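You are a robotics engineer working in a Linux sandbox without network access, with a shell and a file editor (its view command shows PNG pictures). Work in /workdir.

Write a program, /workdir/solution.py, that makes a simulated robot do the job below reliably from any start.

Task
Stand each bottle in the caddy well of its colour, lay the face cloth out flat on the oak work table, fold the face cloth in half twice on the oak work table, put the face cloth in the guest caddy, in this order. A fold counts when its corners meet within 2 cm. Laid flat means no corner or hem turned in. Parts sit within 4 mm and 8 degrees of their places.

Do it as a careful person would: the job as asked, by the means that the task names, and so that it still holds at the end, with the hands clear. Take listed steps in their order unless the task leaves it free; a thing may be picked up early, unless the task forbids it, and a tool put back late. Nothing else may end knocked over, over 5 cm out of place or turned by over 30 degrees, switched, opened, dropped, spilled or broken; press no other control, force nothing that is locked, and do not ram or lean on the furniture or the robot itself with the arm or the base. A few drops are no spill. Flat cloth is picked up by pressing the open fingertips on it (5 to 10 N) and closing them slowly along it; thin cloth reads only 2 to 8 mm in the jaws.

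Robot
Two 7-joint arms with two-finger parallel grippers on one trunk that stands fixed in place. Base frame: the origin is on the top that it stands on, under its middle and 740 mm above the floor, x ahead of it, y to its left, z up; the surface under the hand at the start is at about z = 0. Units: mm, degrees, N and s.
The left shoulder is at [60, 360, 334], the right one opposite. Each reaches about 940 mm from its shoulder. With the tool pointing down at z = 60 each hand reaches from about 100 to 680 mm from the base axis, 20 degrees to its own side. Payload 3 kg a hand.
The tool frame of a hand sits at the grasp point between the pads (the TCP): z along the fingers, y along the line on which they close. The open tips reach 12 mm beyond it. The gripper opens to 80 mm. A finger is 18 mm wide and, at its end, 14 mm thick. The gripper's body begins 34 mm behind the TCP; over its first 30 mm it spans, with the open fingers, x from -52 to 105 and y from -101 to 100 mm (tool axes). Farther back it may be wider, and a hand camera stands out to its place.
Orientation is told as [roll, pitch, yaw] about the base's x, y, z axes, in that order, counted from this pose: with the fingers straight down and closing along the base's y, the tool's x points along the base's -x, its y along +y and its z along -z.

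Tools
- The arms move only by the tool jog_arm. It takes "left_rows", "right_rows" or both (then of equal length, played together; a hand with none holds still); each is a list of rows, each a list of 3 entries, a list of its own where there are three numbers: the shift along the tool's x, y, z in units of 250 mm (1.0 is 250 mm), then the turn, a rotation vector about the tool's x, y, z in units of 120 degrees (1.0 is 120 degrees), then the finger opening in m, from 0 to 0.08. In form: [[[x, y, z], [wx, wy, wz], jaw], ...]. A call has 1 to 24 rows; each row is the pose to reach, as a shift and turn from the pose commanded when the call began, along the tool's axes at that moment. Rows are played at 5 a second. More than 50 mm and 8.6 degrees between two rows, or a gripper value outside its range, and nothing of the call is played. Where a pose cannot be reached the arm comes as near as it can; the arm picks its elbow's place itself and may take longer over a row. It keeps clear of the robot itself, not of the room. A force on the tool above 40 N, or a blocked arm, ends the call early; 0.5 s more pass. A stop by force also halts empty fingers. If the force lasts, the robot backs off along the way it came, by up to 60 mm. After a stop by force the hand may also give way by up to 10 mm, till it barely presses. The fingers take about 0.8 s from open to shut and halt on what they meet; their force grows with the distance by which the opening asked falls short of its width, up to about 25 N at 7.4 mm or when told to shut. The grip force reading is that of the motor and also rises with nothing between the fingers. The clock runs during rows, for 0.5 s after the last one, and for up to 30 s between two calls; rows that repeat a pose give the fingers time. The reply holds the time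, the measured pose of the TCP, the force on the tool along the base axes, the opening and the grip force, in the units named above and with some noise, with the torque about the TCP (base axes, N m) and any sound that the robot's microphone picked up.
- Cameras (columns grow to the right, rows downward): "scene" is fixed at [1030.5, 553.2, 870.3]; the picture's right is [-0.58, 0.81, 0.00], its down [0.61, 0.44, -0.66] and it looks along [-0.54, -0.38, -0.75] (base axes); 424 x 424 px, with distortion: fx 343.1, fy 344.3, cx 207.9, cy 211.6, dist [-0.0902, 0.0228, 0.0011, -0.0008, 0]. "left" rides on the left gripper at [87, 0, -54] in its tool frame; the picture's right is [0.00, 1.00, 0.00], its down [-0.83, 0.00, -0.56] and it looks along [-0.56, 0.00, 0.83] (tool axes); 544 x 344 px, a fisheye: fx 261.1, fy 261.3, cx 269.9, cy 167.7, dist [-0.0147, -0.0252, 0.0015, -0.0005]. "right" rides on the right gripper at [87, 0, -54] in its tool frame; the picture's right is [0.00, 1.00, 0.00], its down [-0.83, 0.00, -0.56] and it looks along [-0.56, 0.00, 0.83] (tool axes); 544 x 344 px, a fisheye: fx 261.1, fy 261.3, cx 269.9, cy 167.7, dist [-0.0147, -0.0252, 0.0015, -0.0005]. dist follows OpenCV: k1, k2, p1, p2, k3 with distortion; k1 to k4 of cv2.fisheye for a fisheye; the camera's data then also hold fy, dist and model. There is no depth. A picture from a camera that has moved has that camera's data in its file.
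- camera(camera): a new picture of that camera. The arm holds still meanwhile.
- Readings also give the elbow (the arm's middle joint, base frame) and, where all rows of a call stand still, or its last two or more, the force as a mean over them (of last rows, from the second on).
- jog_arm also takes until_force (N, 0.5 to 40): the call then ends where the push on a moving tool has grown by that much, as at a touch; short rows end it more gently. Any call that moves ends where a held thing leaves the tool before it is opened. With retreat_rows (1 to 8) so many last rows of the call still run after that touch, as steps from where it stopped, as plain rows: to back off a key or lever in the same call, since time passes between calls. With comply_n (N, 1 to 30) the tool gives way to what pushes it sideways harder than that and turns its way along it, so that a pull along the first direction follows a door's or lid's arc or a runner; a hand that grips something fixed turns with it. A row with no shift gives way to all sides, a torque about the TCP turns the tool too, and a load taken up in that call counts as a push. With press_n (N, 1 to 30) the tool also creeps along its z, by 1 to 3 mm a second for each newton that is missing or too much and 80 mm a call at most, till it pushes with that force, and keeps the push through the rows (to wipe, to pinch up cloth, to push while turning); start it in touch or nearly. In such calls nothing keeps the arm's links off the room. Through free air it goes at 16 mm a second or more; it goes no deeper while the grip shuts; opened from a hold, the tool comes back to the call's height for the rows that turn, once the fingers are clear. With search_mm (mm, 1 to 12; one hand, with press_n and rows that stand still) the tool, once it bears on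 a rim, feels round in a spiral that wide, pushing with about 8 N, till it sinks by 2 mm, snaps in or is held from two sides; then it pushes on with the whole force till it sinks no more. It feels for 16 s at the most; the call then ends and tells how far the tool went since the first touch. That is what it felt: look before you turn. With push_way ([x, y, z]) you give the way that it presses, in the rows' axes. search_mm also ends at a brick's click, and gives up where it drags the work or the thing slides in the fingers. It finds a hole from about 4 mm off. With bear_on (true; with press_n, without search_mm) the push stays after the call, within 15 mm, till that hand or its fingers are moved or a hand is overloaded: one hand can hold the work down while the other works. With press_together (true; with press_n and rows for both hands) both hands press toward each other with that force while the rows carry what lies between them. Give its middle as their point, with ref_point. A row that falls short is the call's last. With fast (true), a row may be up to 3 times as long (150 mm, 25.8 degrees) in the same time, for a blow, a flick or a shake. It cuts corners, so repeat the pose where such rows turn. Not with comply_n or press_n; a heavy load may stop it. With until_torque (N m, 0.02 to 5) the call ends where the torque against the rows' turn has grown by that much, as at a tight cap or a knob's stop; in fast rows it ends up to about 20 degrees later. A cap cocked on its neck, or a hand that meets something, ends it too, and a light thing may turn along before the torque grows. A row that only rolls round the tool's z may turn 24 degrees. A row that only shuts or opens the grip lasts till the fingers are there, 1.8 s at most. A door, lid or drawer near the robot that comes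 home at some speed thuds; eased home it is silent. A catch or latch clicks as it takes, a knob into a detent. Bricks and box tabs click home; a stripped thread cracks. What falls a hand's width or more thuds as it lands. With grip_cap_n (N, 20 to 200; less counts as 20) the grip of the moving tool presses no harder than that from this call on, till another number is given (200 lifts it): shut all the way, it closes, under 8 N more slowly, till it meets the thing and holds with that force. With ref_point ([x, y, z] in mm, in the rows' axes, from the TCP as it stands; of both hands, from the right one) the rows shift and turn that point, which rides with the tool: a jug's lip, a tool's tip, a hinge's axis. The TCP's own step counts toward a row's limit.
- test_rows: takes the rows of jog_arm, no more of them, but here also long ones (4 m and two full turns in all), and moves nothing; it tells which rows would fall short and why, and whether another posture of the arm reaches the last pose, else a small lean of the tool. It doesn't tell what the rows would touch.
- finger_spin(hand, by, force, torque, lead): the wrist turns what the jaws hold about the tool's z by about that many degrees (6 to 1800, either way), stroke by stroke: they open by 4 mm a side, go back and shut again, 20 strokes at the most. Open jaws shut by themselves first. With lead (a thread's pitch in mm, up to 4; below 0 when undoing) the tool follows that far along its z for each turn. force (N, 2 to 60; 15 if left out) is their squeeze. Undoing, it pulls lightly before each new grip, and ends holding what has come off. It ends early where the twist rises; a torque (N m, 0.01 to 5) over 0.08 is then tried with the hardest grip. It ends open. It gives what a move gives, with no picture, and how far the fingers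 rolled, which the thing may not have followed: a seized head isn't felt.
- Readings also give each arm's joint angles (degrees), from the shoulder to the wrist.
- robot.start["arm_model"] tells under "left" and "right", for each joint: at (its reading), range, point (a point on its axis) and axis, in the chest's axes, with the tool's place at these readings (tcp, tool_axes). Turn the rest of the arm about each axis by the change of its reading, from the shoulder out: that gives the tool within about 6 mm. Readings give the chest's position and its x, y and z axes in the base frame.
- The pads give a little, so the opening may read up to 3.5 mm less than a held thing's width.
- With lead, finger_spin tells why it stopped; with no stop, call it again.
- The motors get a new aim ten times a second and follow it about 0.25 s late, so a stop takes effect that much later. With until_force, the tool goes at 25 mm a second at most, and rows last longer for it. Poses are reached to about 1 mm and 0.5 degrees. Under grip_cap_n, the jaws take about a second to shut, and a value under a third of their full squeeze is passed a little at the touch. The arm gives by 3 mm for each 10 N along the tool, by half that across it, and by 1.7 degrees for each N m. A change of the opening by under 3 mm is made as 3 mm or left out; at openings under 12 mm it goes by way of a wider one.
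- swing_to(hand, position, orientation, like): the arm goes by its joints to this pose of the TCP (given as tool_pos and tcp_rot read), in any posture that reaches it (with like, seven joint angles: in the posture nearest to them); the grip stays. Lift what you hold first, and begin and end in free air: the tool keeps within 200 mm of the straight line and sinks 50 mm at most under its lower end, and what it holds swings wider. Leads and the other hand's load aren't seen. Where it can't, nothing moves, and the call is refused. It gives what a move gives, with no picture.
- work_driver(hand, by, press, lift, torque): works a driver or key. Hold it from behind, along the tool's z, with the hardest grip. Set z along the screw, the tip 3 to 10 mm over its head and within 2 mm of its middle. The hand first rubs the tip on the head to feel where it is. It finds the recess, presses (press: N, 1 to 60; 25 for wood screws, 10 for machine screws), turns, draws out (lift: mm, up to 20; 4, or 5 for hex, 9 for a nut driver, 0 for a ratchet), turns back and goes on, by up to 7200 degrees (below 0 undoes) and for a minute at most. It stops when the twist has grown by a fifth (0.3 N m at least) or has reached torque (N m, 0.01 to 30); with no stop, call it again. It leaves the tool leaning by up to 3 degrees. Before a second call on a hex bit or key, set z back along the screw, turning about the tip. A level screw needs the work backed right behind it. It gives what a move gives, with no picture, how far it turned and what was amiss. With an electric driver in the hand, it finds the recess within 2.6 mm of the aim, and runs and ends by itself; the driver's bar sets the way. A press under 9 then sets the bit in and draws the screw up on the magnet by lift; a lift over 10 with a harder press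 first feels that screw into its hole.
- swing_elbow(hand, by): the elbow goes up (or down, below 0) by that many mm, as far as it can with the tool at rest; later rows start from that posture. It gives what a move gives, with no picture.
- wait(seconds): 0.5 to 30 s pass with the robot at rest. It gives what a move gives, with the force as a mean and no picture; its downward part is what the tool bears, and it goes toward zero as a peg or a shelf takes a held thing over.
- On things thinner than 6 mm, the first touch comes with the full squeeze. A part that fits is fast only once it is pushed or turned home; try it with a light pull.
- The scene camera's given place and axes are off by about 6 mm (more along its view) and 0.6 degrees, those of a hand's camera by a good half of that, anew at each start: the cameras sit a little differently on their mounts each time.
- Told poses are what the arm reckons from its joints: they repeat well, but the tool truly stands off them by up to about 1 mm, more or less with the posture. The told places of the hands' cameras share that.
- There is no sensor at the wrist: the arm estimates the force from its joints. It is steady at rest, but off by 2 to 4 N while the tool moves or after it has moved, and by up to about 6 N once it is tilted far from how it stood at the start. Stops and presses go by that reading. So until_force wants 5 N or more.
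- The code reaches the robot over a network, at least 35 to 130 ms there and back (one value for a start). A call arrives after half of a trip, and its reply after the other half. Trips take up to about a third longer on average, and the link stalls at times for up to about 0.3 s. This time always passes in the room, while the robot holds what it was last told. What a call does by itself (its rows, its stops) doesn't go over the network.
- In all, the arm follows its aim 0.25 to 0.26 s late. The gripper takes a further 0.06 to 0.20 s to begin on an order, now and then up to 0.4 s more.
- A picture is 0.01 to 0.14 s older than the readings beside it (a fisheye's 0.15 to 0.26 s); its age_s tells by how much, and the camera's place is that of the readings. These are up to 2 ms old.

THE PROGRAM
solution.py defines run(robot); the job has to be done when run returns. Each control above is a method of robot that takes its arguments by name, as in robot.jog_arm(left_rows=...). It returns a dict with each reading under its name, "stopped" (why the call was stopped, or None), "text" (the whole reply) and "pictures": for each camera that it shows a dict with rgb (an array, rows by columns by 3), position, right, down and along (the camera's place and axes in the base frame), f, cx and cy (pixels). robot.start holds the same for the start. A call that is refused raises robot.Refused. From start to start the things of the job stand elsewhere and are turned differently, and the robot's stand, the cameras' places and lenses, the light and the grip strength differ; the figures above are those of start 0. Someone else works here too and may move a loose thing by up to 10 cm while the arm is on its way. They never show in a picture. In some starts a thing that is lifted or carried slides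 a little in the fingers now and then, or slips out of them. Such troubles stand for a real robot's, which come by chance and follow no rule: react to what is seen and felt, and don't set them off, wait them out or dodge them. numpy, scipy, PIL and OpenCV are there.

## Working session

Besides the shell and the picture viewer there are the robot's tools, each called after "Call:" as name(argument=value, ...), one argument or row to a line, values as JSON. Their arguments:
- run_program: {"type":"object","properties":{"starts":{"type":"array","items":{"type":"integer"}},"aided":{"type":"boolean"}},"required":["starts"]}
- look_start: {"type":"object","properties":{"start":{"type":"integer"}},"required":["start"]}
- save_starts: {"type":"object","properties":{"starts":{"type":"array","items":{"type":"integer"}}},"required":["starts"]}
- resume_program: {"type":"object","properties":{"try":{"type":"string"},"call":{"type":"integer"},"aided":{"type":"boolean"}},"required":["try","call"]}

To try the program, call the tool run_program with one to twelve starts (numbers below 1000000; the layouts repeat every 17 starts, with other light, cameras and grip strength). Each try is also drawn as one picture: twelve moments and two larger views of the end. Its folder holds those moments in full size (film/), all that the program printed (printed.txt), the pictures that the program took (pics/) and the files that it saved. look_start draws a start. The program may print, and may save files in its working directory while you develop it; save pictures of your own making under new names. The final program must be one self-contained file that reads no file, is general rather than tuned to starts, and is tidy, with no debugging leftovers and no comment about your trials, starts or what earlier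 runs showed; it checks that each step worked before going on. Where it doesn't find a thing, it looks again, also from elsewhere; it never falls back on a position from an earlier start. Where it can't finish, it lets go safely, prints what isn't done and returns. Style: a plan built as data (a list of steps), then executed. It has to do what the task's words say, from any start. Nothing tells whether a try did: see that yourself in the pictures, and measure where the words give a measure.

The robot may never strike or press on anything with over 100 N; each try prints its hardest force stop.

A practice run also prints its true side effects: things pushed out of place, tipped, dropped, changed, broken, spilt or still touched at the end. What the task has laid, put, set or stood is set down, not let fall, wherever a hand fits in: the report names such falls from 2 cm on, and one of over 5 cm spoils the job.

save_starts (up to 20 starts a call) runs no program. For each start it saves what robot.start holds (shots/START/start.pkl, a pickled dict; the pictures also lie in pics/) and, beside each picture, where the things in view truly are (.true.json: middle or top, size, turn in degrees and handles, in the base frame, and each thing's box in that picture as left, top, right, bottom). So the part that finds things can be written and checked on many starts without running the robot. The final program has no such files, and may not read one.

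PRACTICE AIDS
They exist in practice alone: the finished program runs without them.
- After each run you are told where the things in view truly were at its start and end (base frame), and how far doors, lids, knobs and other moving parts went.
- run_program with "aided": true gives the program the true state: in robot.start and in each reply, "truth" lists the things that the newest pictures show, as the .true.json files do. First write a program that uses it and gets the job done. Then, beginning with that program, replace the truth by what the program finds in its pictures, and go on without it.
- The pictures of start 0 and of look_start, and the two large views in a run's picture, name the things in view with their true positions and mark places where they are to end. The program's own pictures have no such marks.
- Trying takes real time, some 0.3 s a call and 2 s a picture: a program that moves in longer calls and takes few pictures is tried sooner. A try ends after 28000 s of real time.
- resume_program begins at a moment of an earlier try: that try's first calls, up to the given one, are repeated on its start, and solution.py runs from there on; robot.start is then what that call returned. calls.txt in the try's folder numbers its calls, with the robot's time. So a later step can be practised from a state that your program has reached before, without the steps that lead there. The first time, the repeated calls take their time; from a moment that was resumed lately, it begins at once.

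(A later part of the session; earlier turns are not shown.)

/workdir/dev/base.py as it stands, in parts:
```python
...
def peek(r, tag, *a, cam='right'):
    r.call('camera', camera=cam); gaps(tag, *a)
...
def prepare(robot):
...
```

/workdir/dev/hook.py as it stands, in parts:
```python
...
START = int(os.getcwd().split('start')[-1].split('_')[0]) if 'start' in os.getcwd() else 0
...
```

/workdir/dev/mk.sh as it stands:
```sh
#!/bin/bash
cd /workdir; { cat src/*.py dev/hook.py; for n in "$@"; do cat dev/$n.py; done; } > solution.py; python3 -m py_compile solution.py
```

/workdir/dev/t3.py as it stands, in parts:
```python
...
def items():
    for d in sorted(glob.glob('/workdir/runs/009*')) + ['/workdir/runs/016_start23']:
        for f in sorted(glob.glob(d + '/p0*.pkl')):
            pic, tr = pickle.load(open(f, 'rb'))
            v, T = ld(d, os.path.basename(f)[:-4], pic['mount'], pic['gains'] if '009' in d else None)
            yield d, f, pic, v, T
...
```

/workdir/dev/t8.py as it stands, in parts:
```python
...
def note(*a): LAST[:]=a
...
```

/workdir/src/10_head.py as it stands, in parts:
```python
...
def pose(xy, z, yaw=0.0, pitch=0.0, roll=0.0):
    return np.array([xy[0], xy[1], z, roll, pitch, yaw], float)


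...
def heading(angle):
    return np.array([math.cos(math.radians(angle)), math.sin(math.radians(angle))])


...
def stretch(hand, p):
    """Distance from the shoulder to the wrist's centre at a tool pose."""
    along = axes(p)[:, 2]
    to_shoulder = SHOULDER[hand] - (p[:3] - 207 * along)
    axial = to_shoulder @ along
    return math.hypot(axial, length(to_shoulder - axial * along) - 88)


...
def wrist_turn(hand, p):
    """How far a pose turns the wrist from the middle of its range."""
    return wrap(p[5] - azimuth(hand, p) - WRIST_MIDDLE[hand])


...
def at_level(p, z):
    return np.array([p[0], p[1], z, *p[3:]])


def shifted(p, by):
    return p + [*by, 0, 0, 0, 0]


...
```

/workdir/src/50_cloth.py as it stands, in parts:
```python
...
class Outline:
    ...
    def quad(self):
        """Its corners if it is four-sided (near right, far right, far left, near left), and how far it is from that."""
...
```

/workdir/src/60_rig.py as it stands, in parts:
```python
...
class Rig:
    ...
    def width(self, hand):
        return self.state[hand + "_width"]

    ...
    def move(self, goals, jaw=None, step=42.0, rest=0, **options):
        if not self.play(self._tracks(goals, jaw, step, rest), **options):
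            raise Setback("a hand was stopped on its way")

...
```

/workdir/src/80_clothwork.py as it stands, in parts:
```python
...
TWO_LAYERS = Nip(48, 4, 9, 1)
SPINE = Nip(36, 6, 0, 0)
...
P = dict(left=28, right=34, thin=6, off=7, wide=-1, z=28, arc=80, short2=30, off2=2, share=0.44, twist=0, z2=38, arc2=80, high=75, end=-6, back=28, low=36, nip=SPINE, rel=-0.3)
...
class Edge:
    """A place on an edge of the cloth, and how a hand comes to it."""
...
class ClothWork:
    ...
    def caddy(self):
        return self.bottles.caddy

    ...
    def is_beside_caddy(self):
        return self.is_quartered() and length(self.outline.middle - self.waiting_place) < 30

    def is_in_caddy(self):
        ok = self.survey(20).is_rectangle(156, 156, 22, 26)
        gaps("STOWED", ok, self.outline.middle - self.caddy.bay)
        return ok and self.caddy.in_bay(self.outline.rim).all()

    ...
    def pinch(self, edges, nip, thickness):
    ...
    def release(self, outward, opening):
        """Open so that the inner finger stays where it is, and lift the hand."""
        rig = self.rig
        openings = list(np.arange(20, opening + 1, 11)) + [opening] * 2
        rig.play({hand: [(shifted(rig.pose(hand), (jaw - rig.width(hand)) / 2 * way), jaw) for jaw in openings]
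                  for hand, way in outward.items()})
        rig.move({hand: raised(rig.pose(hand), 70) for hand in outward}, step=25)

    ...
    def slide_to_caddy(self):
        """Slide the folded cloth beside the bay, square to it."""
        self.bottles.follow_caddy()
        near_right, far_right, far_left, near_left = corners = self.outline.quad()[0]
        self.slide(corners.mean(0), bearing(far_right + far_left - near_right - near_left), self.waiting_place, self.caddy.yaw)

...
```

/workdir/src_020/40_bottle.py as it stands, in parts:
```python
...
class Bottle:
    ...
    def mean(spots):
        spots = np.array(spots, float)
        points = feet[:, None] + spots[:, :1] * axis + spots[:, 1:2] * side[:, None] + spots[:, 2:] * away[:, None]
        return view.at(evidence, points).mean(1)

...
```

```bash
cd /workdir; for s in 6 7 8 9 10 11; do echo == $s; cut -d' ' -f4- runs/023_start$s/log.txt | grep -v -E "quad|there|calib|hem|caddy \[" | tail -n 8 | sed -E 's/\. / /g; s/\.\]/]/g; s/ +/ /g; s/\[ /[/g' | cut -c1-150; done
```

```text
== 6
p22] NIP [13 21 0] [21 35 -1] [15 31 14] 41 | z 33.2 33.9 w 20.5 
p23] HANG [5 14 8] [12 22 0] [7 27 21] 28 | 
p25] LAID [10 22 3] [14 25 0] [17 34 19] 38 | 2.4 
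p26] FOLD2 [7 21 3] [12 25 0] [9 50 13] 51 | False 
p28] NIP [4 23 1] [7 29 0] [2 49 25] 49 | z 38.2 36.8 w 20.5 
p29] HANG [-7 24 15] [-9 31 16] [-17 41 42] 44 | 
p31] LAID [20 20 0] [25 28 0] [19 47 15] 51 | 4.3 
p32] FOLD2 [24 27 -1] [26 33 -1] [27 62 6] 68 | False 
== 7
p22] NIP [-12 24 0] [-2 41 0] [-18 43 10] 47 | z 27.2 26.5 w 40.3 
p23] HANG [-8 12 4] [1 28 -6] [-9 34 4] 35 | 
p25] LAID [-12 9 3] [-9 33 0] [-19 32 4] 37 | 8.1 
p26] FOLD2 [-10 23 3] [10 37 0] [-2 42 9] 42 | False 
p28] NIP [-3 31 2] [13 52 1] [1 55 15] 55 | z 37.5 36.3 w 18.7 
p29] HANG [-2 16 11] [12 36 6] [10 42 31] 43 | 
p31] LAID [30 6 -3] [36 -1 -3] [47 -9 16] 48 | 5.8 
p32] FOLD2 [30 8 -2] [39 -10 -1] [48 -20 16] 52 | False 
== 8
p22] NIP [2 5 6] [9 10 1] [4 8 21] 13 | z 32.0 29.2 w 22.8 
p23] HANG [1 8 8] [8 13 3] [2 11 23] 15 | 
p25] LAID [2 5 7] [10 9 2] [3 7 22] 13 | 7.2 
p26] FOLD2 [1 3 5] [8 11 0] [0 4 19] 14 | False 
p28] NIP [-3 6 5] [0 19 3] [-2 3 20] 19 | z 40.9 34.3 w 25.8 
p29] HANG [-6 5 5] [-8 18 8] [-18 6 24] 20 | 
p31] LAID [9 26 2] [20 33 8] [5 37 21] 39 | 5.9 
p32] FOLD2 [9 21 0] [24 35 3] [9 43 12] 44 | False 
== 9
p22] NIP [-8 17 0] [1 36 0] [-16 38 3] 41 | z 26.6 25.9 w 25.7 
p23] HANG [-11 17 -5] [-5 36 -10] [-18 39 -3] 43 | 
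p25] LAID [-11 19 0] [-10 42 0] [-22 41 4] 47 | 4.9 
p26] FOLD2 [-10 28 0] [17 49 0] [2 52 5] 52 | False 
p28] NIP [-3 31 2] [37 51 2] [23 57 9] 63 | z 40.8 34.0 w 22.1 
p29] HANG [21 33 0] [50 51 -6] [53 62 19] 82 | 
p31] LAID [71 -18 1] [86 -35 1] [87 -26 9] 93 | 7.0 
p32] FOLD2 [73 -19 0] [88 -37 0] [90 -23 8] 95 | False 
== 10
p22] NIP [-38 -75 -24] [-41 -59 -23] [-40 -63 -13] 84 | z 34.6 32.3 w 17.5 
p23] HANG [-40 -76 77] [-43 -61 76] [-41 -63 90] 86 | 
p25] LAID [-49 81 11] [-54 96 10] [-52 93 23] 110 | 7.7 
p26] FOLD2 [-54 85 2] [-63 99 0] [-66 97 16] 117 | False 
p28] NIP [-57 84 1] [-67 94 3] [-60 102 20] 118 | z 45.6 41.2 w 14.0 
p29] HANG [-36 97 62] [-49 105 61] [-52 99 79] 116 | 
p31] LAID [-29 -57 3] [-12 -36 5] [-9 -26 25] 64 | -1.6 
p32] FOLD2 [-29 -56 4] [-12 -35 5] [-9 -12 22] 63 | False 
== 11
p23] HANG [-46 6 0] [-50 16 0] [-53 8 13] 54 | 
p25] LAID [-46 6 0] [-50 16 0] [-53 8 13] 54 | -8.1 
p26] FOLD2 [-46 6 0] [-50 16 0] [-53 8 13] 54 | False 
p27] ! jog_arm ['stopped in row 9 (right hand): the held thing left the tool; the commanded pose is now the measured one'] 
p28] NIP [-45 5 25] [-49 10 30] [-43 -10 52] 50 | z 33.3 30.9 w 54.5 
p29] HANG [-49 2 8] [-9 33 4] [-5 23 19] 51 | 
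p31] LAID [-50 -2 21] [6 15 49] [5 3 48] 59 | 9.7 
p32] FOLD2 [-49 -2 21] [18 16 19] [10 9 27] 69 | False 
```

```bash
cd /workdir; grep -E "NIP|HANG|LAID|FOLD2|quad" runs/022_start4/log.txt | cut -d' ' -f4- | sed -E 's/\. / /g; s/\.\]/]/g; s/ +/ /g; s/\[ /[/g; s/quad \[\[.*\]\] (\[[^]]*\] [0-9.]+) TRUE .* top/quad \1 top/' | cut -c1-120 | tail -18
```

```text
p12] quad [[358.8, -242.2], [506.4, -260.8], [526.6, 46.0], [381.1, 62.9]] [148.73 307.48 146.49 305.89] 6.31 cloth TRUE
p14] quad [[373.2, -89.1], [523.2, -89.6], [531.2, 64.8], [380.5, 68.8]] [150 154.64 150.66 158.13] 6.5 cloth TRUE [[378
p14] FOLD2 [4 3 5] [4 11 9] [5 5 20] 12 | True 
p16] NIP [0 -2 6] [1 12 21] [4 2 37] 14 | z 14.8 14.7 w 11.2 tipdepth [22.08 20.59 30.37 20.91] 
p17] HANG [1 -2 6] [2 10 21] [8 -3 44] 14 | 
p19] LAID [1 -2 7] [1 11 21] [2 -2 33] 13 | 
p20] quad [[389.1, -62.8], [528.6, -101.8], [533.1, 59.1], [385.3, 64.2]] [144.85 160.98 147.8 127 ] 10.98 cloth TRUE [[
p20] FOLD2 [3 5 9] [0 14 14] [-1 9 28] 14 | False 
p22] NIP [2 1 5] [2 11 7] [3 5 30] 11 | z 17.8 14.8 w 7.6 tipdepth [18.51 17.81 24.93 19.96] 
p23] HANG [1 1 5] [1 10 8] [4 4 30] 10 | 
p25] LAID [1 1 5] [2 10 8] [4 3 30] 10 | 
p26] quad [[397.6, -61.6], [538.4, -103.7], [536.9, 57.3], [394.9, 62.5]] [146.95 161.01 142.06 124.1 ] 14.2 cloth TRUE 
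p26] FOLD2 [3 5 6] [2 16 11] [2 12 25] 16 | False 
p28] NIP [1 1 7] [-2 10 12] [3 7 27] 10 | z 15.0 14.9 w 8.6 tipdepth [21.04 21.05 29.59 23.95] 
p29] HANG [0 0 7] [-3 8 12] [9 5 33] 12 | 
p31] LAID [0 1 8] [-2 10 12] [6 6 30] 10 | 
p32] quad [[404.4, -64.4], [544.6, -106.9], [539.7, 53.5], [402.0, 60.2]] [146.52 160.47 137.87 124.67] 17.19 cloth TRUE
p32] FOLD2 [2 3 9] [2 15 12] [2 10 25] 15 | False 
```

```bash
cd /workdir; python3 -c "
import cv2,numpy as np
d='runs/022_start4/'
ims=[cv2.imread(d+f'my_p{k:03d}.png') for k in (16,17,18,20)]
ims[2]=cv2.resize(ims[2][60:290,40:404],(544,344))
ims[3]=cv2.resize(ims[3][40:212,136:408],(544,344))
cv2.imwrite('/tmp/a.png',np.vstack([np.hstack(ims[:2]),np.hstack(ims[2:])]))
"; grep -E "p20\] quad" runs/022_start4/log.txt | sed 's/.*TRUE//'
```

```text
 [[391, 49, 3], [394, 54, 12], [391, 63, 17], [390, 58, 31]] top 45.0 open 0.24
```

View /tmp/a.png

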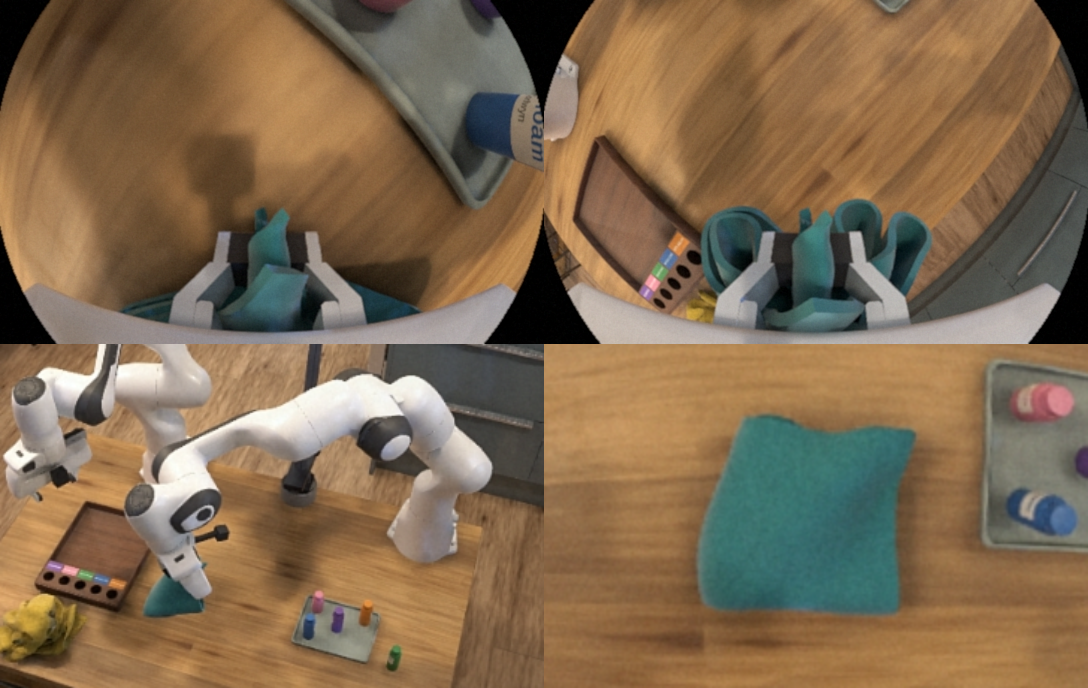

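```bash
cd /workdir; cat > /tmp/r.py <<'EOF'
import glob
exec(''.join(open(f).read() for f in sorted(glob.glob('/workdir/src/*.py'))))
for bx in (290,340):
  for by in (-325,-425):
    s=f'{bx},{by}: '
    for yaw in (-45,45):
        d=heading(yaw); g=np.array([bx,by])-75*d
        ps=[pose(g+a*d,z,yaw,20) for a,z in ((185,260),(125,150),(70,100),(20,55),(0,31),(0,110))]
        s+=f' yaw{yaw} '+' '.join(f'{stretch("right",p):.0f}/{wrist_turn("right",p):.0f}' for p in ps)
    for cx in (350,390):
        p=pose(np.array([cx,by+350+155])+26*heading(-45),14,-45,20); s+=f' | pick {stretch("right",p):.0f}/{wrist_turn("right",p):.0f}'
    print(s)
EOF
python3 /tmp/r.py; for d in runs/021*; do grep quad $d/log.txt | sed -n '3p' | cut -d' ' -f5-14; done
```

```text
290,-325:  yaw-45 321/-82 237/-90 192/-100 169/-111 170/-116 144/-116 yaw45 343/-20 257/-15 205/-8 172/1 167/6 145/6 | pick 520/-149 | pick 544/-146
290,-425:  yaw-45 356/-65 269/-69 215/-75 179/-82 172/-86 151/-86 yaw45 314/-2 233/6 192/17 174/29 177/34 151/34 | pick 446/-144 | pick 473/-140
340,-325:  yaw-45 364/-83 286/-90 242/-98 216/-107 213/-111 194/-111 yaw45 385/-17 303/-13 253/-6 219/1 212/5 194/5 | pick 520/-149 | pick 544/-146
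340,-425:  yaw-45 397/-68 314/-72 262/-77 225/-84 216/-87 200/-87 yaw45 358/-2 283/5 242/14 220/23 219/27 199/27 | pick 446/-144 | pick 473/-140
quad [[367.1, 44.6], [510.7, 36.3], [529.8, 187.2], [375.0, 206.7]] [143.8
quad [[375.0, -226.5], [673.7, -223.1], [674.1, 73.5], [376.5, 76.8]] [298.72
quad [[378.9, -178.6], [679.0, -173.0], [676.9, 124.1], [379.3, 123.7]] [300.13
quad [[378.1, -181.9], [676.7, -176.3], [675.5, 120.7], [378.6, 120.1]] [298.65
quad [[376.5, -227.6], [675.4, -221.7], [675.8, 72.1], [378.8, 75.3]] [298.93
quad [[378.8, -182.5], [678.2, -175.0], [672.4, 117.7], [378.0, 119.3]] [299.43
```

```bash
cd /workdir; cat > dev/s5.py <<'EOF'
def trial(self, nip):
    rig, left = self.rig, heading(self.caddy.yaw + 90)
    corners = self.outline.quad()[0]
    self.pinch({"right": Edge(corners[:2].mean(0), left, self.caddy.yaw, 20)}, nip, 30)
    peek(rig, "NIP", rig.pose("right")[2], rig.width("right"))
    here = rig.pose("right")
    there = shifted(here, self.caddy.bay - corners.mean(0) - 16 * left)
    def go(path, step=15):
        rig.move({"right": [at_level(shifted(p, aside * left), z) for p, aside, z in path]}, step=step, rest=2)
    def finish(k):
        peek(rig, f"T_L{k}")
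        go([(there, 22, 32)], 6); peek(rig, f"T_B{k}")
    def hang(k):
        go([(there, 40, 70), (there, 110, 150), (there, 125, 200), (there, 230, 200)]); peek(rig, f"T_H{k}")
    go([(here, -10, 78), (there, 70, 78), (there, 20, 59), (there, 0, 32)]); finish(0)
    hang(1); go([(there, 230, 165), (there, 130, 150), (there, 0, 32)]); finish(1)
    hang(2); go([(there, 230, 165), (there, 150, 150), (there, 70, 120), (there, 20, 75), (there, 0, 32)]); finish(2)
    hang(3); go([(there, 230, 165), (there, 150, 110), (there, 90, 55), (there, 50, 36), (there, 0, 32)]); finish(3)
    self.expected = self.caddy.bay
    self.release({"right": 0.3 * left}, 53)
def run(robot):
    P.update(dict(left=27, right=32, off=9, off2=3, short2=32))
    rig, job, cloth = prepare(robot)
    V = [TWO_LAYERS, SPINE][START % 2]
    note('VAR', V)
    cloth.slide_to_caddy(); cloth.is_beside_caddy(); trial(cloth, V); cloth.is_in_caddy()
EOF
cat > dev/tt.py <<'EOF'
import sys,glob,re,numpy as np,collections
nums=lambda s:[float(x) for x in re.findall(r'-?\d+\.?\d*',s)]
T=collections.defaultdict(list)
for pre in sys.argv[1:]:
  for d in sorted(glob.glob(f'/workdir/runs/{pre}*')):
    var='';base=None
    for l in open(d+'/log.txt'):
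        if '] VAR' in l: var=l.split('VAR')[1].strip().replace('opening=','').replace('outside=','').replace('tilt=','').replace('scoop=','')
        m=re.search(r'\] (FOLD2|T_\w+|STOWED) (.*)',l)
        if not m: continue
        g=np.array(nums(m.group(2))[:9]).reshape(3,3)
        if m.group(1)=='FOLD2': base=g; continue
        if m.group(1).startswith('T_H'): v=np.stack([g[:,0]-base[:,0],-g[:,2]-base[:,1]],1)
        else: v=(g-base)[:,:2]
        T[var,m.group(1)].append(v.ravel())
for (var,k),v in sorted(T.items()):
    v=np.array(v); print(var[:28],k.ljust(6),len(v),'mean',' '.join(f'{a:3.0f},{b:3.0f}' for a,b in v.mean(0).reshape(3,2)),' sd',' '.join(f'{a:2.0f},{b:2.0f}' for a,b in v.std(0,ddof=1).reshape(3,2)),' c3y',v[:,5].astype(int))
EOF
dev/mk.sh base s5
```

```text
(no output)
```

Call:
run_program(
  starts=[0,1,2,3,4,5,6,7,8,9,10,11],
  aided=true,
)

```text
start 0: the program ran to its end; ended at 201 s after 95 calls; force stops 0; side effects: none; picture: runs/028_start0/film.png
truly, at the start (base frame, mm): after sun bottle middle [363.0, 375.0, 44.0], turned -102.0 degrees; bath foam bottle middle [443.0, 255.0, 44.0], turned -93.0 degrees; hand wash bottle middle [504.0, 411.0, 39.0], turned 60.0 degrees; bath salts bottle middle [363.0, 255.0, 37.0], turned -75.0 degrees; shampoo bottle middle [403.0, 315.0, 44.0], turned -66.0 degrees; face cloth middle [416.0, -17.0, 12.0], its own corners [[471.0, 97.0, 3.0], [387.0, 151.0, 3.0], [327.0, -131.0, 10.0], [445.0, -185.0, 3.0]], 43% lying open; oak work table top [353.0, 0.0, 0.0], turned -90.0 degrees; guest caddy top [340.0, -325.0, 5.0], turned -90.0 degrees; toiletries tray middle [403.0, 315.0, 6.0], turned -90.0 degrees; yellow t-shirt middle [641.0, -371.0, 32.0], its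 own corners (two of the hem, then the upper outer ends) [[562.0, -376.0, 1.0], [634.0, -367.0, 1.0], [690.0, -469.0, 1.0], [586.0, -294.0, 1.0]], the middle of its top edge [725.0, -393.0, 5.0], 20% lying open
truly, at the end (base frame, mm): after sun bottle middle [363.0, 375.0, 44.0], turned -102.0 degrees; bath foam bottle middle [443.0, 255.0, 44.0], turned -93.0 degrees; hand wash bottle middle [504.0, 411.0, 39.0], turned 60.0 degrees; bath salts bottle middle [363.0, 255.0, 37.0], turned -75.0 degrees; shampoo bottle middle [403.0, 315.0, 44.0], turned -66.0 degrees; face cloth middle [341.0, -316.0, 18.0], its own corners [[259.0, -257.0, 8.0], [289.0, -242.0, 9.0], [282.0, -232.0, 10.0], [266.0, -243.0, 23.0]], 28% lying open; oak work table top [353.0, 0.0, 0.0], turned -90.0 degrees; guest caddy top [340.0, -325.0, 5.0], turned -90.0 degrees; guest caddy middle [378.0, -325.0, 14.0], turned -90.0 degrees; yellow t-shirt middle [641.0, -371.0, 32.0], its own corners (two of the hem, then the upper outer ends) [[562.0, -376.0, 1.0], [634.0, -367.0, 1.0], [690.0, -469.0, 1.0], [586.0, -294.0, 1.0]], the middle of its top edge [725.0, -393.0, 5.0], 20% lying open; toiletries tray middle [403.0, 315.0, 6.0], turned -90.0 degrees

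start 1: the program ran to its end; ended at 229 s after 108 calls; force stops 0; side effects: none; picture: runs/028_start1/film.png
truly, at the start (base frame, mm): after sun bottle middle [333.0, 292.0, 44.0], turned -104.0 degrees; bath foam bottle middle [408.0, 169.0, 44.0], turned -95.0 degrees; hand wash bottle middle [413.0, 289.0, 44.0], turned -86.0 degrees; bath salts bottle middle [328.0, 172.0, 37.0], turned -77.0 degrees; shampoo bottle middle [371.0, 231.0, 44.0], turned -68.0 degrees; face cloth middle [306.0, -154.0, 14.0], its own corners [[365.0, -41.0, 3.0], [281.0, 13.0, 3.0], [215.0, -264.0, 11.0], [313.0, -313.0, 35.0]], 41% lying open; oak work table top [303.0, -100.0, 0.0], turned -90.0 degrees; guest caddy top [291.0, -425.0, 5.0], turned -90.0 degrees; toiletries tray middle [371.0, 231.0, 6.0], turned -92.0 degrees; guest caddy middle [328.0, -425.0, 14.0], turned -90.0 degrees; yellow t-shirt middle [591.0, -471.0, 32.0], its own corners (two of the hem, then the upper outer ends) [[512.0, -475.0, 1.0], [584.0, -467.0, 1.0], [640.0, -569.0, 1.0], [536.0, -394.0, 1.0]], the middle of its top edge [675.0, -493.0, 5.0], 20% lying open
truly, at the end (base frame, mm): after sun bottle middle [333.0, 292.0, 44.0], turned -104.0 degrees; bath foam bottle middle [408.0, 169.0, 44.0], turned -95.0 degrees; hand wash bottle middle [413.0, 289.0, 44.0], turned -86.0 degrees; bath salts bottle middle [328.0, 172.0, 37.0], turned -77.0 degrees; shampoo bottle middle [371.0, 231.0, 44.0], turned -68.0 degrees; face cloth middle [291.0, -430.0, 18.0], its own corners [[196.0, -373.0, 8.0], [225.0, -355.0, 11.0], [245.0, -345.0, 11.0], [222.0, -367.0, 26.0]], 28% lying open; oak work table top [303.0, -100.0, 0.0], turned -90.0 degrees; guest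 caddy top [290.0, -425.0, 5.0], turned -90.0 degrees; guest caddy middle [328.0, -425.0, 14.0], turned -90.0 degrees; yellow t-shirt middle [591.0, -471.0, 32.0], its own corners (two of the hem, then the upper outer ends) [[512.0, -475.0, 1.0], [584.0, -467.0, 1.0], [640.0, -569.0, 1.0], [536.0, -394.0, 1.0]], the middle of its top edge [675.0, -493.0, 5.0], 20% lying open

start 2: the program ran to its end; ended at 224 s after 105 calls; force stops 0; side effects: none; picture: runs/028_start2/film.png
truly, at the start (base frame, mm): after sun bottle middle [377.0, 324.0, 44.0], turned -103.0 degrees; bath foam bottle middle [455.0, 202.0, 44.0], turned -94.0 degrees; hand wash bottle middle [481.0, 394.0, 39.0], turned -160.0 degrees; bath salts bottle middle [375.0, 204.0, 37.0], turned -76.0 degrees; shampoo bottle middle [416.0, 263.0, 44.0], turned -67.0 degrees; face cloth middle [364.0, -104.0, 14.0], its own corners [[428.0, 6.0, 3.0], [347.0, 65.0, 3.0], [267.0, -209.0, 11.0], [363.0, -264.0, 36.0]], 42% lying open; oak work table top [353.0, -50.0, 0.0], turned -90.0 degrees; guest caddy top [340.0, -375.0, 5.0], turned -90.0 degrees; toiletries tray middle [416.0, 263.0, 6.0], turned -91.0 degrees; guest caddy middle [378.0, -375.0, 14.0], turned -90.0 degrees; yellow t-shirt middle [641.0, -421.0, 32.0], its own corners (two of the hem, then the upper outer ends) [[562.0, -426.0, 1.0], [634.0, -417.0, 1.0], [690.0, -519.0, 1.0], [586.0, -344.0, 1.0]], the middle of its top edge [725.0, -443.0, 5.0], 20% lying open
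truly, at the end (base frame, mm): after sun bottle middle [377.0, 324.0, 44.0], turned -103.0 degrees; bath foam bottle middle [455.0, 202.0, 44.0], turned -94.0 degrees; hand wash bottle middle [481.0, 394.0, 39.0], turned -160.0 degrees; bath salts bottle middle [375.0, 204.0, 37.0], turned -76.0 degrees; shampoo bottle middle [416.0, 263.0, 44.0], turned -67.0 degrees; face cloth middle [348.0, -361.0, 19.0], its own corners [[272.0, -289.0, 8.0], [321.0, -269.0, 11.0], [299.0, -273.0, 15.0], [293.0, -284.0, 24.0]], 27% lying open; oak work table top [353.0, -50.0, 0.0], turned -90.0 degrees; guest caddy top [340.0, -375.0, 5.0], turned -90.0 degrees; guest caddy middle [378.0, -375.0, 14.0], turned -90.0 degrees; yellow t-shirt middle [641.0, -421.0, 32.0], its own corners (two of the hem, then the upper outer ends) [[562.0, -426.0, 1.0], [634.0, -417.0, 1.0], [690.0, -519.0, 1.0], [586.0, -344.0, 1.0]], the middle of its top edge [725.0, -443.0, 5.0], 20% lying open

start 3: the program ran to its end; ended at 228 s after 105 calls; force stops 0; side effects: none; picture: runs/028_start3/film.png
truly, at the start (base frame, mm): after sun bottle middle [311.0, 320.0, 44.0], turned -100.0 degrees; bath foam bottle middle [396.0, 203.0, 44.0], turned -91.0 degrees; hand wash bottle middle [405.0, 411.0, 39.0], turned -153.0 degrees; bath salts bottle middle [316.0, 200.0, 37.0], turned -73.0 degrees; shampoo bottle middle [354.0, 262.0, 44.0], turned -64.0 degrees; face cloth middle [315.0, -39.0, 12.0], its own corners [[377.0, 72.0, 3.0], [297.0, 131.0, 3.0], [218.0, -146.0, 10.0], [332.0, -209.0, 3.0]], 42% lying open; oak work table top [303.0, -50.0, 0.0], turned -90.0 degrees; guest caddy top [290.0, -375.0, 5.0], turned -90.0 degrees; toiletries tray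 middle [354.0, 262.0, 6.0], turned -88.0 degrees
truly, at the end (base frame, mm): after sun bottle middle [311.0, 320.0, 44.0], turned -100.0 degrees; bath foam bottle middle [396.0, 203.0, 44.0], turned -93.0 degrees; hand wash bottle middle [405.0, 411.0, 39.0], turned -153.0 degrees; bath salts bottle middle [316.0, 200.0, 37.0], turned -73.0 degrees; shampoo bottle middle [354.0, 262.0, 44.0], turned -64.0 degrees; face cloth middle [287.0, -381.0, 20.0], its own corners [[190.0, -327.0, 8.0], [222.0, -313.0, 12.0], [223.0, -322.0, 19.0], [216.0, -330.0, 25.0]], 26% lying open; oak work table top [303.0, -50.0, 0.0], turned -90.0 degrees; guest caddy top [290.0, -375.0, 5.0], turned -90.0 degrees; guest caddy middle [328.0, -375.0, 14.0], turned -90.0 degrees; yellow t-shirt middle [591.0, -421.0, 32.0], its own corners (two of the hem, then the upper outer ends) [[512.0, -426.0, 1.0], [584.0, -417.0, 1.0], [640.0, -519.0, 1.0], [536.0, -344.0, 1.0]], the middle of its top edge [675.0, -443.0, 5.0], 20% lying open

start 4: the program ran to its end; ended at 233 s after 108 calls; force stops 0; side effects: none; picture: runs/028_start4/film.png
truly, at the start (base frame, mm): after sun bottle middle [363.0, 275.0, 44.0], turned -102.0 degrees; bath foam bottle middle [443.0, 155.0, 44.0], turned -93.0 degrees; hand wash bottle middle [462.0, 367.0, 39.0], turned -19.0 degrees; bath salts bottle middle [363.0, 155.0, 37.0], turned -75.0 degrees; shampoo bottle middle [403.0, 215.0, 44.0], turned -66.0 degrees; face cloth middle [411.0, -97.0, 12.0], its own corners [[455.0, 22.0, 3.0], [367.0, 68.0, 3.0], [332.0, -218.0, 10.0], [455.0, -262.0, 3.0]], 43% lying open; oak work table top [353.0, -100.0, 0.0], turned -90.0 degrees; guest caddy top [341.0,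 -425.0, 5.0], turned -90.0 degrees; toiletries tray middle [403.0, 215.0, 6.0], turned -90.0 degrees; yellow t-shirt middle [641.0, -471.0, 32.0], its own corners (two of the hem, then the upper outer ends) [[562.0, -475.0, 1.0], [634.0, -467.0, 1.0], [690.0, -569.0, 1.0], [586.0, -394.0, 1.0]], the middle of its top edge [725.0, -493.0, 5.0], 20% lying open; guest caddy middle [378.0, -425.0, 14.0], turned -90.0 degrees
truly, at the end (base frame, mm): after sun bottle middle [363.0, 275.0, 44.0], turned -102.0 degrees; bath foam bottle middle [444.0, 155.0, 44.0], turned -90.0 degrees; hand wash bottle middle [462.0, 367.0, 39.0], turned -19.0 degrees; bath salts bottle middle [363.0, 155.0, 37.0], turned -75.0 degrees; shampoo bottle middle [403.0, 215.0, 44.0], turned -66.0 degrees; face cloth middle [336.0, -419.0, 20.0], its own corners [[258.0, -348.0, 8.0], [264.0, -361.0, 17.0], [255.0, -368.0, 19.0], [268.0, -371.0, 26.0]], 24% lying open; oak work table top [353.0, -100.0, 0.0], turned -90.0 degrees; guest caddy top [340.0, -425.0, 5.0], turned -90.0 degrees; guest caddy middle [378.0, -425.0, 14.0], turned -90.0 degrees; yellow t-shirt middle [641.0, -471.0, 32.0], its own corners (two of the hem, then the upper outer ends) [[562.0, -475.0, 1.0], [634.0, -467.0, 1.0], [690.0, -569.0, 1.0], [586.0, -394.0, 1.0]], the middle of its top edge [725.0, -493.0, 5.0], 20% lying open

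start 5: the program ran to its end; ended at 229 s after 108 calls; force stops 0; side effects: none; picture: runs/028_start5/film.png
truly, at the start (base frame, mm): after sun bottle middle [370.0, 324.0, 44.0], turned -102.0 degrees; bath foam bottle middle [451.0, 205.0, 44.0], turned -93.0 degrees; hand wash bottle middle [440.0, 419.0, 39.0], turned 127.0 degrees; bath salts bottle middle [371.0, 204.0, 37.0], turned -75.0 degrees; shampoo bottle middle [411.0, 265.0, 44.0], turned -66.0 degrees; face cloth middle [344.0, -18.0, 12.0], its own corners [[411.0, 89.0, 3.0], [333.0, 152.0, 3.0], [242.0, -121.0, 10.0], [354.0, -189.0, 3.0]], 43% lying open; oak work table top [353.0, -50.0, 0.0], turned -90.0 degrees; guest caddy top [341.0, -375.0, 5.0], turned -90.0 degrees; toiletries tray middle [411.0, 265.0, 6.0], turned -90.0 degrees
truly, at the end (base frame, mm): after sun bottle middle [370.0, 324.0, 44.0], turned -102.0 degrees; bath foam bottle middle [451.0, 205.0, 44.0], turned -92.0 degrees; hand wash bottle middle [440.0, 419.0, 39.0], turned 127.0 degrees; bath salts bottle middle [371.0, 204.0, 37.0], turned -75.0 degrees; shampoo bottle middle [411.0, 265.0, 44.0], turned -66.0 degrees; face cloth middle [333.0, -385.0, 20.0], its own corners [[241.0, -327.0, 8.0], [259.0, -325.0, 16.0], [271.0, -313.0, 17.0], [259.0, -331.0, 26.0]], 26% lying open; oak work table top [353.0, -50.0, 0.0], turned -90.0 degrees; guest caddy top [341.0, -375.0, 5.0], turned -90.0 degrees; guest caddy middle [378.0, -375.0, 14.0], turned -90.0 degrees; yellow t-shirt middle [641.0, -421.0, 32.0], its own corners (two of the hem, then the upper outer ends) [[562.0, -425.0, 1.0], [634.0, -417.0, 1.0], [690.0, -519.0, 1.0], [586.0, -344.0, 1.0]], the middle of its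 top edge [725.0, -443.0, 5.0], 20% lying open

start 6: the program ran to its end; ended at 241 s after 108 calls; force stops 0; side effects: none; picture: runs/028_start6/film.png
truly, at the start (base frame, mm): after sun bottle middle [363.0, 325.0, 44.0], turned -102.0 degrees; bath foam bottle middle [443.0, 205.0, 44.0], turned -93.0 degrees; hand wash bottle middle [492.0, 422.0, 39.0], turned -167.0 degrees; bath salts bottle middle [363.0, 205.0, 37.0], turned -75.0 degrees; shampoo bottle middle [403.0, 265.0, 44.0], turned -66.0 degrees; face cloth middle [376.0, -90.0, 12.0], its own corners [[428.0, 26.0, 3.0], [343.0, 78.0, 3.0], [289.0, -205.0, 10.0], [402.0, -256.0, 6.0]], 42% lying open; oak work table top [353.0, -50.0, 0.0], turned -90.0 degrees; guest caddy top [340.0, -375.0, 5.0], turned -90.0 degrees; toiletries tray middle [403.0, 265.0, 6.0], turned -90.0 degrees; yellow t-shirt middle [641.0, -421.0, 32.0], its own corners (two of the hem, then the upper outer ends) [[562.0, -425.0, 1.0], [634.0, -417.0, 1.0], [690.0, -519.0, 1.0], [586.0, -344.0, 1.0]], the middle of its top edge [725.0, -443.0, 5.0], 20% lying open; guest caddy middle [378.0, -375.0, 14.0], turned -90.0 degrees
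truly, at the end (base frame, mm): after sun bottle middle [363.0, 325.0, 44.0], turned -102.0 degrees; bath foam bottle middle [443.0, 205.0, 44.0], turned -93.0 degrees; hand wash bottle middle [492.0, 422.0, 39.0], turned -167.0 degrees; bath salts bottle middle [363.0, 205.0, 37.0], turned -75.0 degrees; shampoo bottle middle [403.0, 265.0, 44.0], turned -66.0 degrees; face cloth middle [340.0, -368.0, 19.0], its own corners [[257.0, -297.0, 8.0], [272.0, -298.0, 16.0], [279.0, -294.0, 20.0], [262.0, -314.0, 25.0]], 26% lying open; oak work table top [353.0, -50.0, 0.0], turned -90.0 degrees; guest caddy top [340.0, -375.0, 5.0], turned -90.0 degrees; guest caddy middle [378.0, -375.0, 14.0], turned -90.0 degrees; yellow t-shirt middle [641.0, -421.0, 32.0], its own corners (two of the hem, then the upper outer ends) [[562.0, -425.0, 1.0], [634.0, -417.0, 1.0], [690.0, -519.0, 1.0], [586.0, -344.0, 1.0]], the middle of its top edge [725.0, -443.0, 5.0], 20% lying open

start 7: the program ran to its end; ended at 228 s after 108 calls; force stops 0; side effects: none; picture: runs/028_start7/film.png
truly, at the start (base frame, mm): after sun bottle middle [313.0, 275.0, 44.0], turned -102.0 degrees; bath foam bottle middle [393.0, 155.0, 44.0], turned -93.0 degrees; hand wash bottle middle [385.0, 368.0, 39.0], turned 127.0 degrees; bath salts bottle middle [313.0, 155.0, 37.0], turned -75.0 degrees; shampoo bottle middle [353.0, 215.0, 44.0], turned -66.0 degrees; face cloth middle [338.0, -141.0, 12.0], its own corners [[389.0, -24.0, 3.0], [303.0, 26.0, 3.0], [252.0, -257.0, 10.0], [365.0, -306.0, 6.0]], 42% lying open; oak work table top [303.0, -100.0, 0.0], turned -90.0 degrees; guest caddy top [290.0, -425.0, 5.0], turned -90.0 degrees; toiletries tray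 middle [353.0, 215.0, 6.0], turned -90.0 degrees
truly, at the end (base frame, mm): after sun bottle middle [313.0, 275.0, 44.0], turned -102.0 degrees; bath foam bottle middle [391.0, 154.0, 44.0], turned -103.0 degrees; hand wash bottle middle [385.0, 368.0, 39.0], turned 127.0 degrees; bath salts bottle middle [313.0, 155.0, 37.0], turned -75.0 degrees; shampoo bottle middle [353.0, 215.0, 44.0], turned -66.0 degrees; face cloth middle [290.0, -430.0, 20.0], its own corners [[199.0, -371.0, 8.0], [226.0, -360.0, 14.0], [243.0, -355.0, 16.0], [221.0, -376.0, 24.0]], 26% lying open; oak work table top [303.0, -100.0, 0.0], turned -90.0 degrees; guest caddy top [290.0, -425.0, 5.0], turned -90.0 degrees; guest caddy middle [328.0, -425.0, 14.0], turned -90.0 degrees; yellow t-shirt middle [591.0, -471.0, 32.0], its own corners (two of the hem, then the upper outer ends) [[512.0, -475.0, 1.0], [584.0, -467.0, 1.0], [640.0, -569.0, 1.0], [536.0, -394.0, 1.0]], the middle of its top edge [675.0, -493.0, 5.0], 20% lying open

start 8: the program ran to its end; ended at 233 s after 105 calls; force stops 0; side effects: none; picture: runs/028_start8/film.png
truly, at the start (base frame, mm): after sun bottle middle [381.0, 283.0, 44.0], turned -106.0 degrees; bath foam bottle middle [452.0, 158.0, 44.0], turned -97.0 degrees; hand wash bottle middle [438.0, 283.0, 44.0], turned 102.0 degrees; bath salts bottle middle [373.0, 164.0, 37.0], turned -79.0 degrees; shampoo bottle middle [417.0, 221.0, 44.0], turned -70.0 degrees; face cloth middle [378.0, -87.0, 12.0], its own corners [[429.0, 29.0, 3.0], [344.0, 80.0, 4.0], [292.0, -203.0, 10.0], [412.0, -254.0, 3.0]], 43% lying open; oak work table top [353.0, -100.0, 0.0], turned -90.0 degrees; guest caddy top [340.0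, -425.0, 5.0], turned -90.0 degrees; toiletries tray middle [417.0, 221.0, 6.0], turned -94.0 degrees
truly, at the end (base frame, mm): after sun bottle middle [381.0, 283.0, 44.0], turned -106.0 degrees; bath foam bottle middle [452.0, 158.0, 44.0], turned -97.0 degrees; hand wash bottle middle [438.0, 283.0, 44.0], turned 102.0 degrees; bath salts bottle middle [373.0, 164.0, 37.0], turned -79.0 degrees; shampoo bottle middle [417.0, 221.0, 44.0], turned -70.0 degrees; face cloth middle [334.0, -418.0, 21.0], its own corners [[260.0, -351.0, 8.0], [260.0, -351.0, 14.0], [259.0, -356.0, 20.0], [256.0, -371.0, 26.0]], 25% lying open; oak work table top [353.0, -100.0, 0.0], turned -90.0 degrees; guest caddy top [340.0, -425.0, 5.0], turned -90.0 degrees; guest caddy middle [378.0, -425.0, 14.0], turned -90.0 degrees; yellow t-shirt middle [641.0, -471.0, 32.0], its own corners (two of the hem, then the upper outer ends) [[562.0, -476.0, 1.0], [634.0, -467.0, 1.0], [690.0, -569.0, 1.0], [586.0, -394.0, 1.0]], the middle of its top edge [725.0, -493.0, 5.0], 20% lying open

start 9: the program ran to its end; ended at 233 s after 108 calls; force stops 0; side effects: none; picture: runs/028_start9/film.png
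truly, at the start (base frame, mm): after sun bottle middle [313.0, 275.0, 44.0], turned -102.0 degrees; bath foam bottle middle [393.0, 155.0, 44.0], turned -93.0 degrees; hand wash bottle middle [454.0, 292.0, 39.0], turned 46.0 degrees; bath salts bottle middle [313.0, 155.0, 37.0], turned -75.0 degrees; shampoo bottle middle [353.0, 215.0, 44.0], turned -66.0 degrees; face cloth middle [322.0, -113.0, 12.0], its own corners [[381.0, -1.0, 3.0], [299.0, 56.0, 4.0], [228.0, -224.0, 10.0], [345.0, -283.0, 3.0]], 43% lying open; oak work table top [303.0, -100.0, 0.0], turned -90.0 degrees; guest caddy top [291.0, -425.0, 5.0], turned -90.0 degrees; toiletries tray middle [353.0, 215.0, 6.0], turned -90.0 degrees; yellow t-shirt middle [591.0, -471.0, 32.0], its own corners (two of the hem, then the upper outer ends) [[512.0, -475.0, 1.0], [584.0, -467.0, 1.0], [640.0, -569.0, 1.0], [536.0, -394.0, 1.0]], the middle of its top edge [675.0, -493.0, 5.0], 20% lying open; guest caddy middle [328.0, -425.0, 14.0], turned -90.0 degrees
truly, at the end (base frame, mm): after sun bottle middle [313.0, 275.0, 44.0], turned -102.0 degrees; bath foam bottle middle [393.0, 155.0, 44.0], turned -93.0 degrees; hand wash bottle middle [454.0, 292.0, 39.0], turned 46.0 degrees; bath salts bottle middle [313.0, 155.0, 37.0], turned -75.0 degrees; shampoo bottle middle [353.0, 215.0, 44.0], turned -66.0 degrees; face cloth middle [288.0, -432.0, 19.0], its own corners [[188.0, -387.0, 8.0], [221.0, -364.0, 10.0], [241.0, -350.0, 8.0], [217.0, -370.0, 23.0]], 29% lying open; oak work table top [303.0, -100.0, 0.0], turned -90.0 degrees; guest caddy top [291.0, -425.0, 5.0], turned -90.0 degrees; guest caddy middle [328.0, -425.0, 14.0], turned -90.0 degrees; yellow t-shirt middle [591.0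, -471.0, 32.0], its own corners (two of the hem, then the upper outer ends) [[512.0, -475.0, 1.0], [584.0, -467.0, 1.0], [640.0, -569.0, 1.0], [536.0, -394.0, 1.0]], the middle of its top edge [675.0, -493.0, 5.0], 20% lying open

start 10: the program ran to its end; ended at 236 s after 105 calls; force stops 0; side effects: none; picture: runs/028_start10/film.png
truly, at the start (base frame, mm): after sun bottle middle [320.0, 273.0, 44.0], turned -98.0 degrees; bath foam bottle middle [408.0, 158.0, 44.0], turned -89.0 degrees; hand wash bottle middle [403.0, 367.0, 39.0], turned -107.0 degrees; bath salts bottle middle [328.0, 153.0, 37.0], turned -71.0 degrees; shampoo bottle middle [364.0, 215.0, 44.0], turned -62.0 degrees; face cloth middle [323.0, -108.0, 12.0], its own corners [[375.0, 8.0, 3.0], [290.0, 60.0, 3.0], [236.0, -223.0, 10.0], [356.0, -275.0, 3.0]], 43% lying open; oak work table top [303.0, -100.0, 0.0], turned -90.0 degrees; guest caddy top [290.0, -425.0, 5.0], turned -90.0 degrees; toiletries tray middle [364.0, 215.0, 6.0], turned -86.0 degrees
truly, at the end (base frame, mm): after sun bottle middle [320.0, 273.0, 44.0], turned -98.0 degrees; bath foam bottle middle [408.0, 158.0, 44.0], turned -89.0 degrees; hand wash bottle middle [403.0, 367.0, 39.0], turned -107.0 degrees; bath salts bottle middle [328.0, 153.0, 37.0], turned -71.0 degrees; shampoo bottle middle [364.0, 215.0, 44.0], turned -62.0 degrees; face cloth middle [294.0, -418.0, 19.0], its own corners [[220.0, -346.0, 8.0], [243.0, -337.0, 14.0], [231.0, -341.0, 20.0], [233.0, -346.0, 27.0]], 25% lying open; oak work table top [303.0, -100.0, 0.0], turned -90.0 degrees; guest caddy top [290.0, -425.0, 5.0], turned -90.0 degrees; guest caddy middle [328.0, -425.0, 14.0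], turned -90.0 degrees; yellow t-shirt middle [591.0, -471.0, 32.0], its own corners (two of the hem, then the upper outer ends) [[512.0, -476.0, 1.0], [584.0, -467.0, 1.0], [640.0, -569.0, 1.0], [536.0, -394.0, 1.0]], the middle of its top edge [675.0, -493.0, 5.0], 20% lying open

start 11: the program ran to its end; ended at 233 s after 105 calls; force stops 0; side effects: none; picture: runs/028_start11/film.png
truly, at the start (base frame, mm): after sun bottle middle [313.0, 375.0, 44.0], turned -102.0 degrees; bath foam bottle middle [393.0, 255.0, 44.0], turned -93.0 degrees; hand wash bottle middle [382.0, 469.0, 39.0], turned 18.0 degrees; bath salts bottle middle [313.0, 255.0, 37.0], turned -75.0 degrees; shampoo bottle middle [353.0, 315.0, 44.0], turned -66.0 degrees; face cloth middle [311.0, -40.0, 12.0], its own corners [[367.0, 74.0, 3.0], [284.0, 128.0, 3.0], [222.0, -153.0, 10.0], [330.0, -206.0, 8.0]], 42% lying open; oak work table top [303.0, 0.0, 0.0], turned -90.0 degrees; guest caddy top [290.0, -325.0, 5.0], turned -90.0 degrees; toiletries tray middle [353.0, 315.0, 6.0], turned -90.0 degrees
truly, at the end (base frame, mm): after sun bottle middle [313.0, 375.0, 44.0], turned -102.0 degrees; bath foam bottle middle [393.0, 255.0, 44.0], turned -93.0 degrees; hand wash bottle middle [382.0, 469.0, 39.0], turned 18.0 degrees; bath salts bottle middle [313.0, 255.0, 37.0], turned -75.0 degrees; shampoo bottle middle [353.0, 315.0, 44.0], turned -66.0 degrees; face cloth middle [288.0, -334.0, 19.0], its own corners [[193.0, -273.0, 8.0], [224.0, -264.0, 13.0], [241.0, -257.0, 17.0], [214.0, -281.0, 22.0]], 27% lying open; oak work table top [303.0, 0.0, 0.0], turned -90.0 degrees; guest caddy top [290.0, -325.0, 5.0], turned -90.0 degrees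; guest caddy middle [328.0, -325.0, 14.0], turned -90.0 degrees; yellow t-shirt middle [591.0, -371.0, 32.0], its own corners (two of the hem, then the upper outer ends) [[512.0, -376.0, 1.0], [584.0, -367.0, 1.0], [640.0, -469.0, 1.0], [536.0, -294.0, 1.0]], the middle of its top edge [675.0, -393.0, 5.0], 20% lying open; toiletries tray middle [353.0, 315.0, 6.0], turned -90.0 degrees
```

```bash
cd /workdir; python3 dev/tt.py 028; python3 dev/f1.py 028 | cut -d'|' -f2,5
```

```text
Nip(36, 6, 0, 0) STOWED 6 mean  27,  9  40,  9  20, -2  sd  4, 6  9,11  3, 9  c3y [ 5 -9 -6 -5 -9 12]
Nip(36, 6, 0, 0) T_B0   6 mean   2, -3   3, -8  -1,-16  sd  1, 4  1, 2  2, 1  c3y [-15 -15 -17 -17 -17 -16]
Nip(36, 6, 0, 0) T_B1   6 mean  20,  4  27, -1  10,-17  sd  2, 6  6, 7  4, 3  c3y [-15 -21 -20 -19 -14 -15]
Nip(36, 6, 0, 0) T_B2   6 mean  26,  9  36,  4  15,-14  sd  2, 6  8, 9  3, 3  c3y [-11 -13 -17 -17 -13 -10]
Nip(36, 6, 0, 0) T_B3   6 mean  28,  8  40,  4  21,-10  sd  4, 5  8, 8  2, 3  c3y [ -8 -12 -10 -11 -13  -4]
Nip(36, 6, 0, 0) T_H1   6 mean  14,  1  20,-11   5,-37  sd  5, 5  9, 7  8, 1  c3y [-36 -37 -39 -36 -39 -36]
Nip(36, 6, 0, 0) T_H2   6 mean  17,  2  26,-10   6,-37  sd  8, 6 11, 8  8, 3  c3y [-35 -37 -41 -36 -40 -34]
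Nip(36, 6, 0, 0) T_H3   6 mean  18,  4  29, -8   6,-36  sd 10, 6 12, 9 10, 3  c3y [-35 -35 -39 -34 -40 -32]
Nip(36, 6, 0, 0) T_L0   6 mean   2, -4   4,-10   1,-19  sd  1, 4  2, 2  2, 1  c3y [-19 -17 -20 -20 -19 -17]
Nip(36, 6, 0, 0) T_L1   6 mean  21,  3  28, -2  12,-19  sd  2, 6  7, 7  4, 3  c3y [-20 -22 -22 -20 -16 -16]
Nip(36, 6, 0, 0) T_L2   6 mean  26,  8  37,  4  16,-15  sd  2, 6  8, 9  3, 3  c3y [-14 -16 -19 -18 -14 -11]
Nip(36, 6, 0, 0) T_L3   6 mean  28,  7  41,  2  22,-12  sd  3, 6  8, 8  2, 3  c3y [-12 -13 -11 -14 -15  -6]
Nip(48, 4, 9, 1) STOWED 6 mean  20,  1  12, -4   5,-10  sd 18,11 12,14  8,13  c3y [  7  -5   0 -28 -15 -17]
Nip(48, 4, 9, 1) T_B0   6 mean   5, -7   2,-13  -1,-18  sd  5, 6  5,10  3, 8  c3y [ -8 -14 -18 -30 -23 -14]
Nip(48, 4, 9, 1) T_B1   6 mean  14, -6   7,-16   1,-22  sd 14, 8  9,12  6, 9  c3y [-11 -18 -18 -35 -28 -24]
Nip(48, 4, 9, 1) T_B2   6 mean  20, -2  12,-13   4,-21  sd 16,10 10,15  6,11  c3y [ -4 -15 -19 -36 -28 -22]
Nip(48, 4, 9, 1) T_B3   6 mean  22, -3  12,-13   5,-20  sd 18, 8 11,11  8, 8  c3y [ -8 -14 -18 -31 -24 -23]
Nip(48, 4, 9, 1) T_H1   6 mean  12,-15   4,-36  -3,-51  sd 15, 6 11,11  9, 9  c3y [-39 -51 -45 -64 -54 -55]
Nip(48, 4, 9, 1) T_H2   6 mean  16,-14   6,-36  -2,-52  sd 17, 7 11,12  8, 9  c3y [-41 -52 -44 -65 -56 -54]
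Nip(48, 4, 9, 1) T_H3   6 mean  18,-14   8,-36  -2,-52  sd 19, 7 12,13  9, 9  c3y [-41 -53 -44 -65 -57 -53]
Nip(48, 4, 9, 1) T_L0   6 mean   6,-12   3,-18   1,-24  sd  5, 3  5, 7  3, 6  c3y [-20 -22 -28 -32 -28 -16]
Nip(48, 4, 9, 1) T_L1   6 mean  15,-10   8,-21   2,-28  sd 14, 6  9, 9  6, 5  c3y [-22 -26 -28 -37 -31 -27]
Nip(48, 4, 9, 1) T_L2   6 mean  21, -6  13,-18   5,-27  sd 16, 8 11,12  6, 7  c3y [-16 -27 -25 -38 -32 -26]
Nip(48, 4, 9, 1) T_L3   6 mean  24, -7  15,-18   7,-26  sd 19, 7 12, 8  8, 5  c3y [-19 -24 -25 -33 -27 -26]
 G   3   6  13   0  10  17 | F2 2 6 0 14 2 8 14
 G  -1   3   8  -1   9  16 | F2 -1 4 2 11 3 2 11
 G  -2   5  11   6   8   6 | F2 -2 5 0 9 2 6 9
 G   1   4   9   0  11  15 | F2 1 4 4 11 4 4 12
 G   0   4  11  -3  10   6 | F2 0 4 3 8 7 6 9
 G   4   4  10   0  10  16 | F2 4 4 4 8 6 4 9
 G  -2   4   8  -6  11   6 | F2 -1 4 -2 8 11 6 13
 G  -3   0   9   1   8  16 | F2 -3 0 2 13 1 2 14
 G   1   2  11   2  11  15 | F2 1 3 6 10 3 -2 12
 G   0   4  11   2  12  16 | F2 1 5 1 8 2 4 8
 G   0   1   8   8   8   6 | F2 1 1 4 2 3 -3 5
 G   3   7  10  -1  13  16 | F2 3 7 2 9 5 6 9
```

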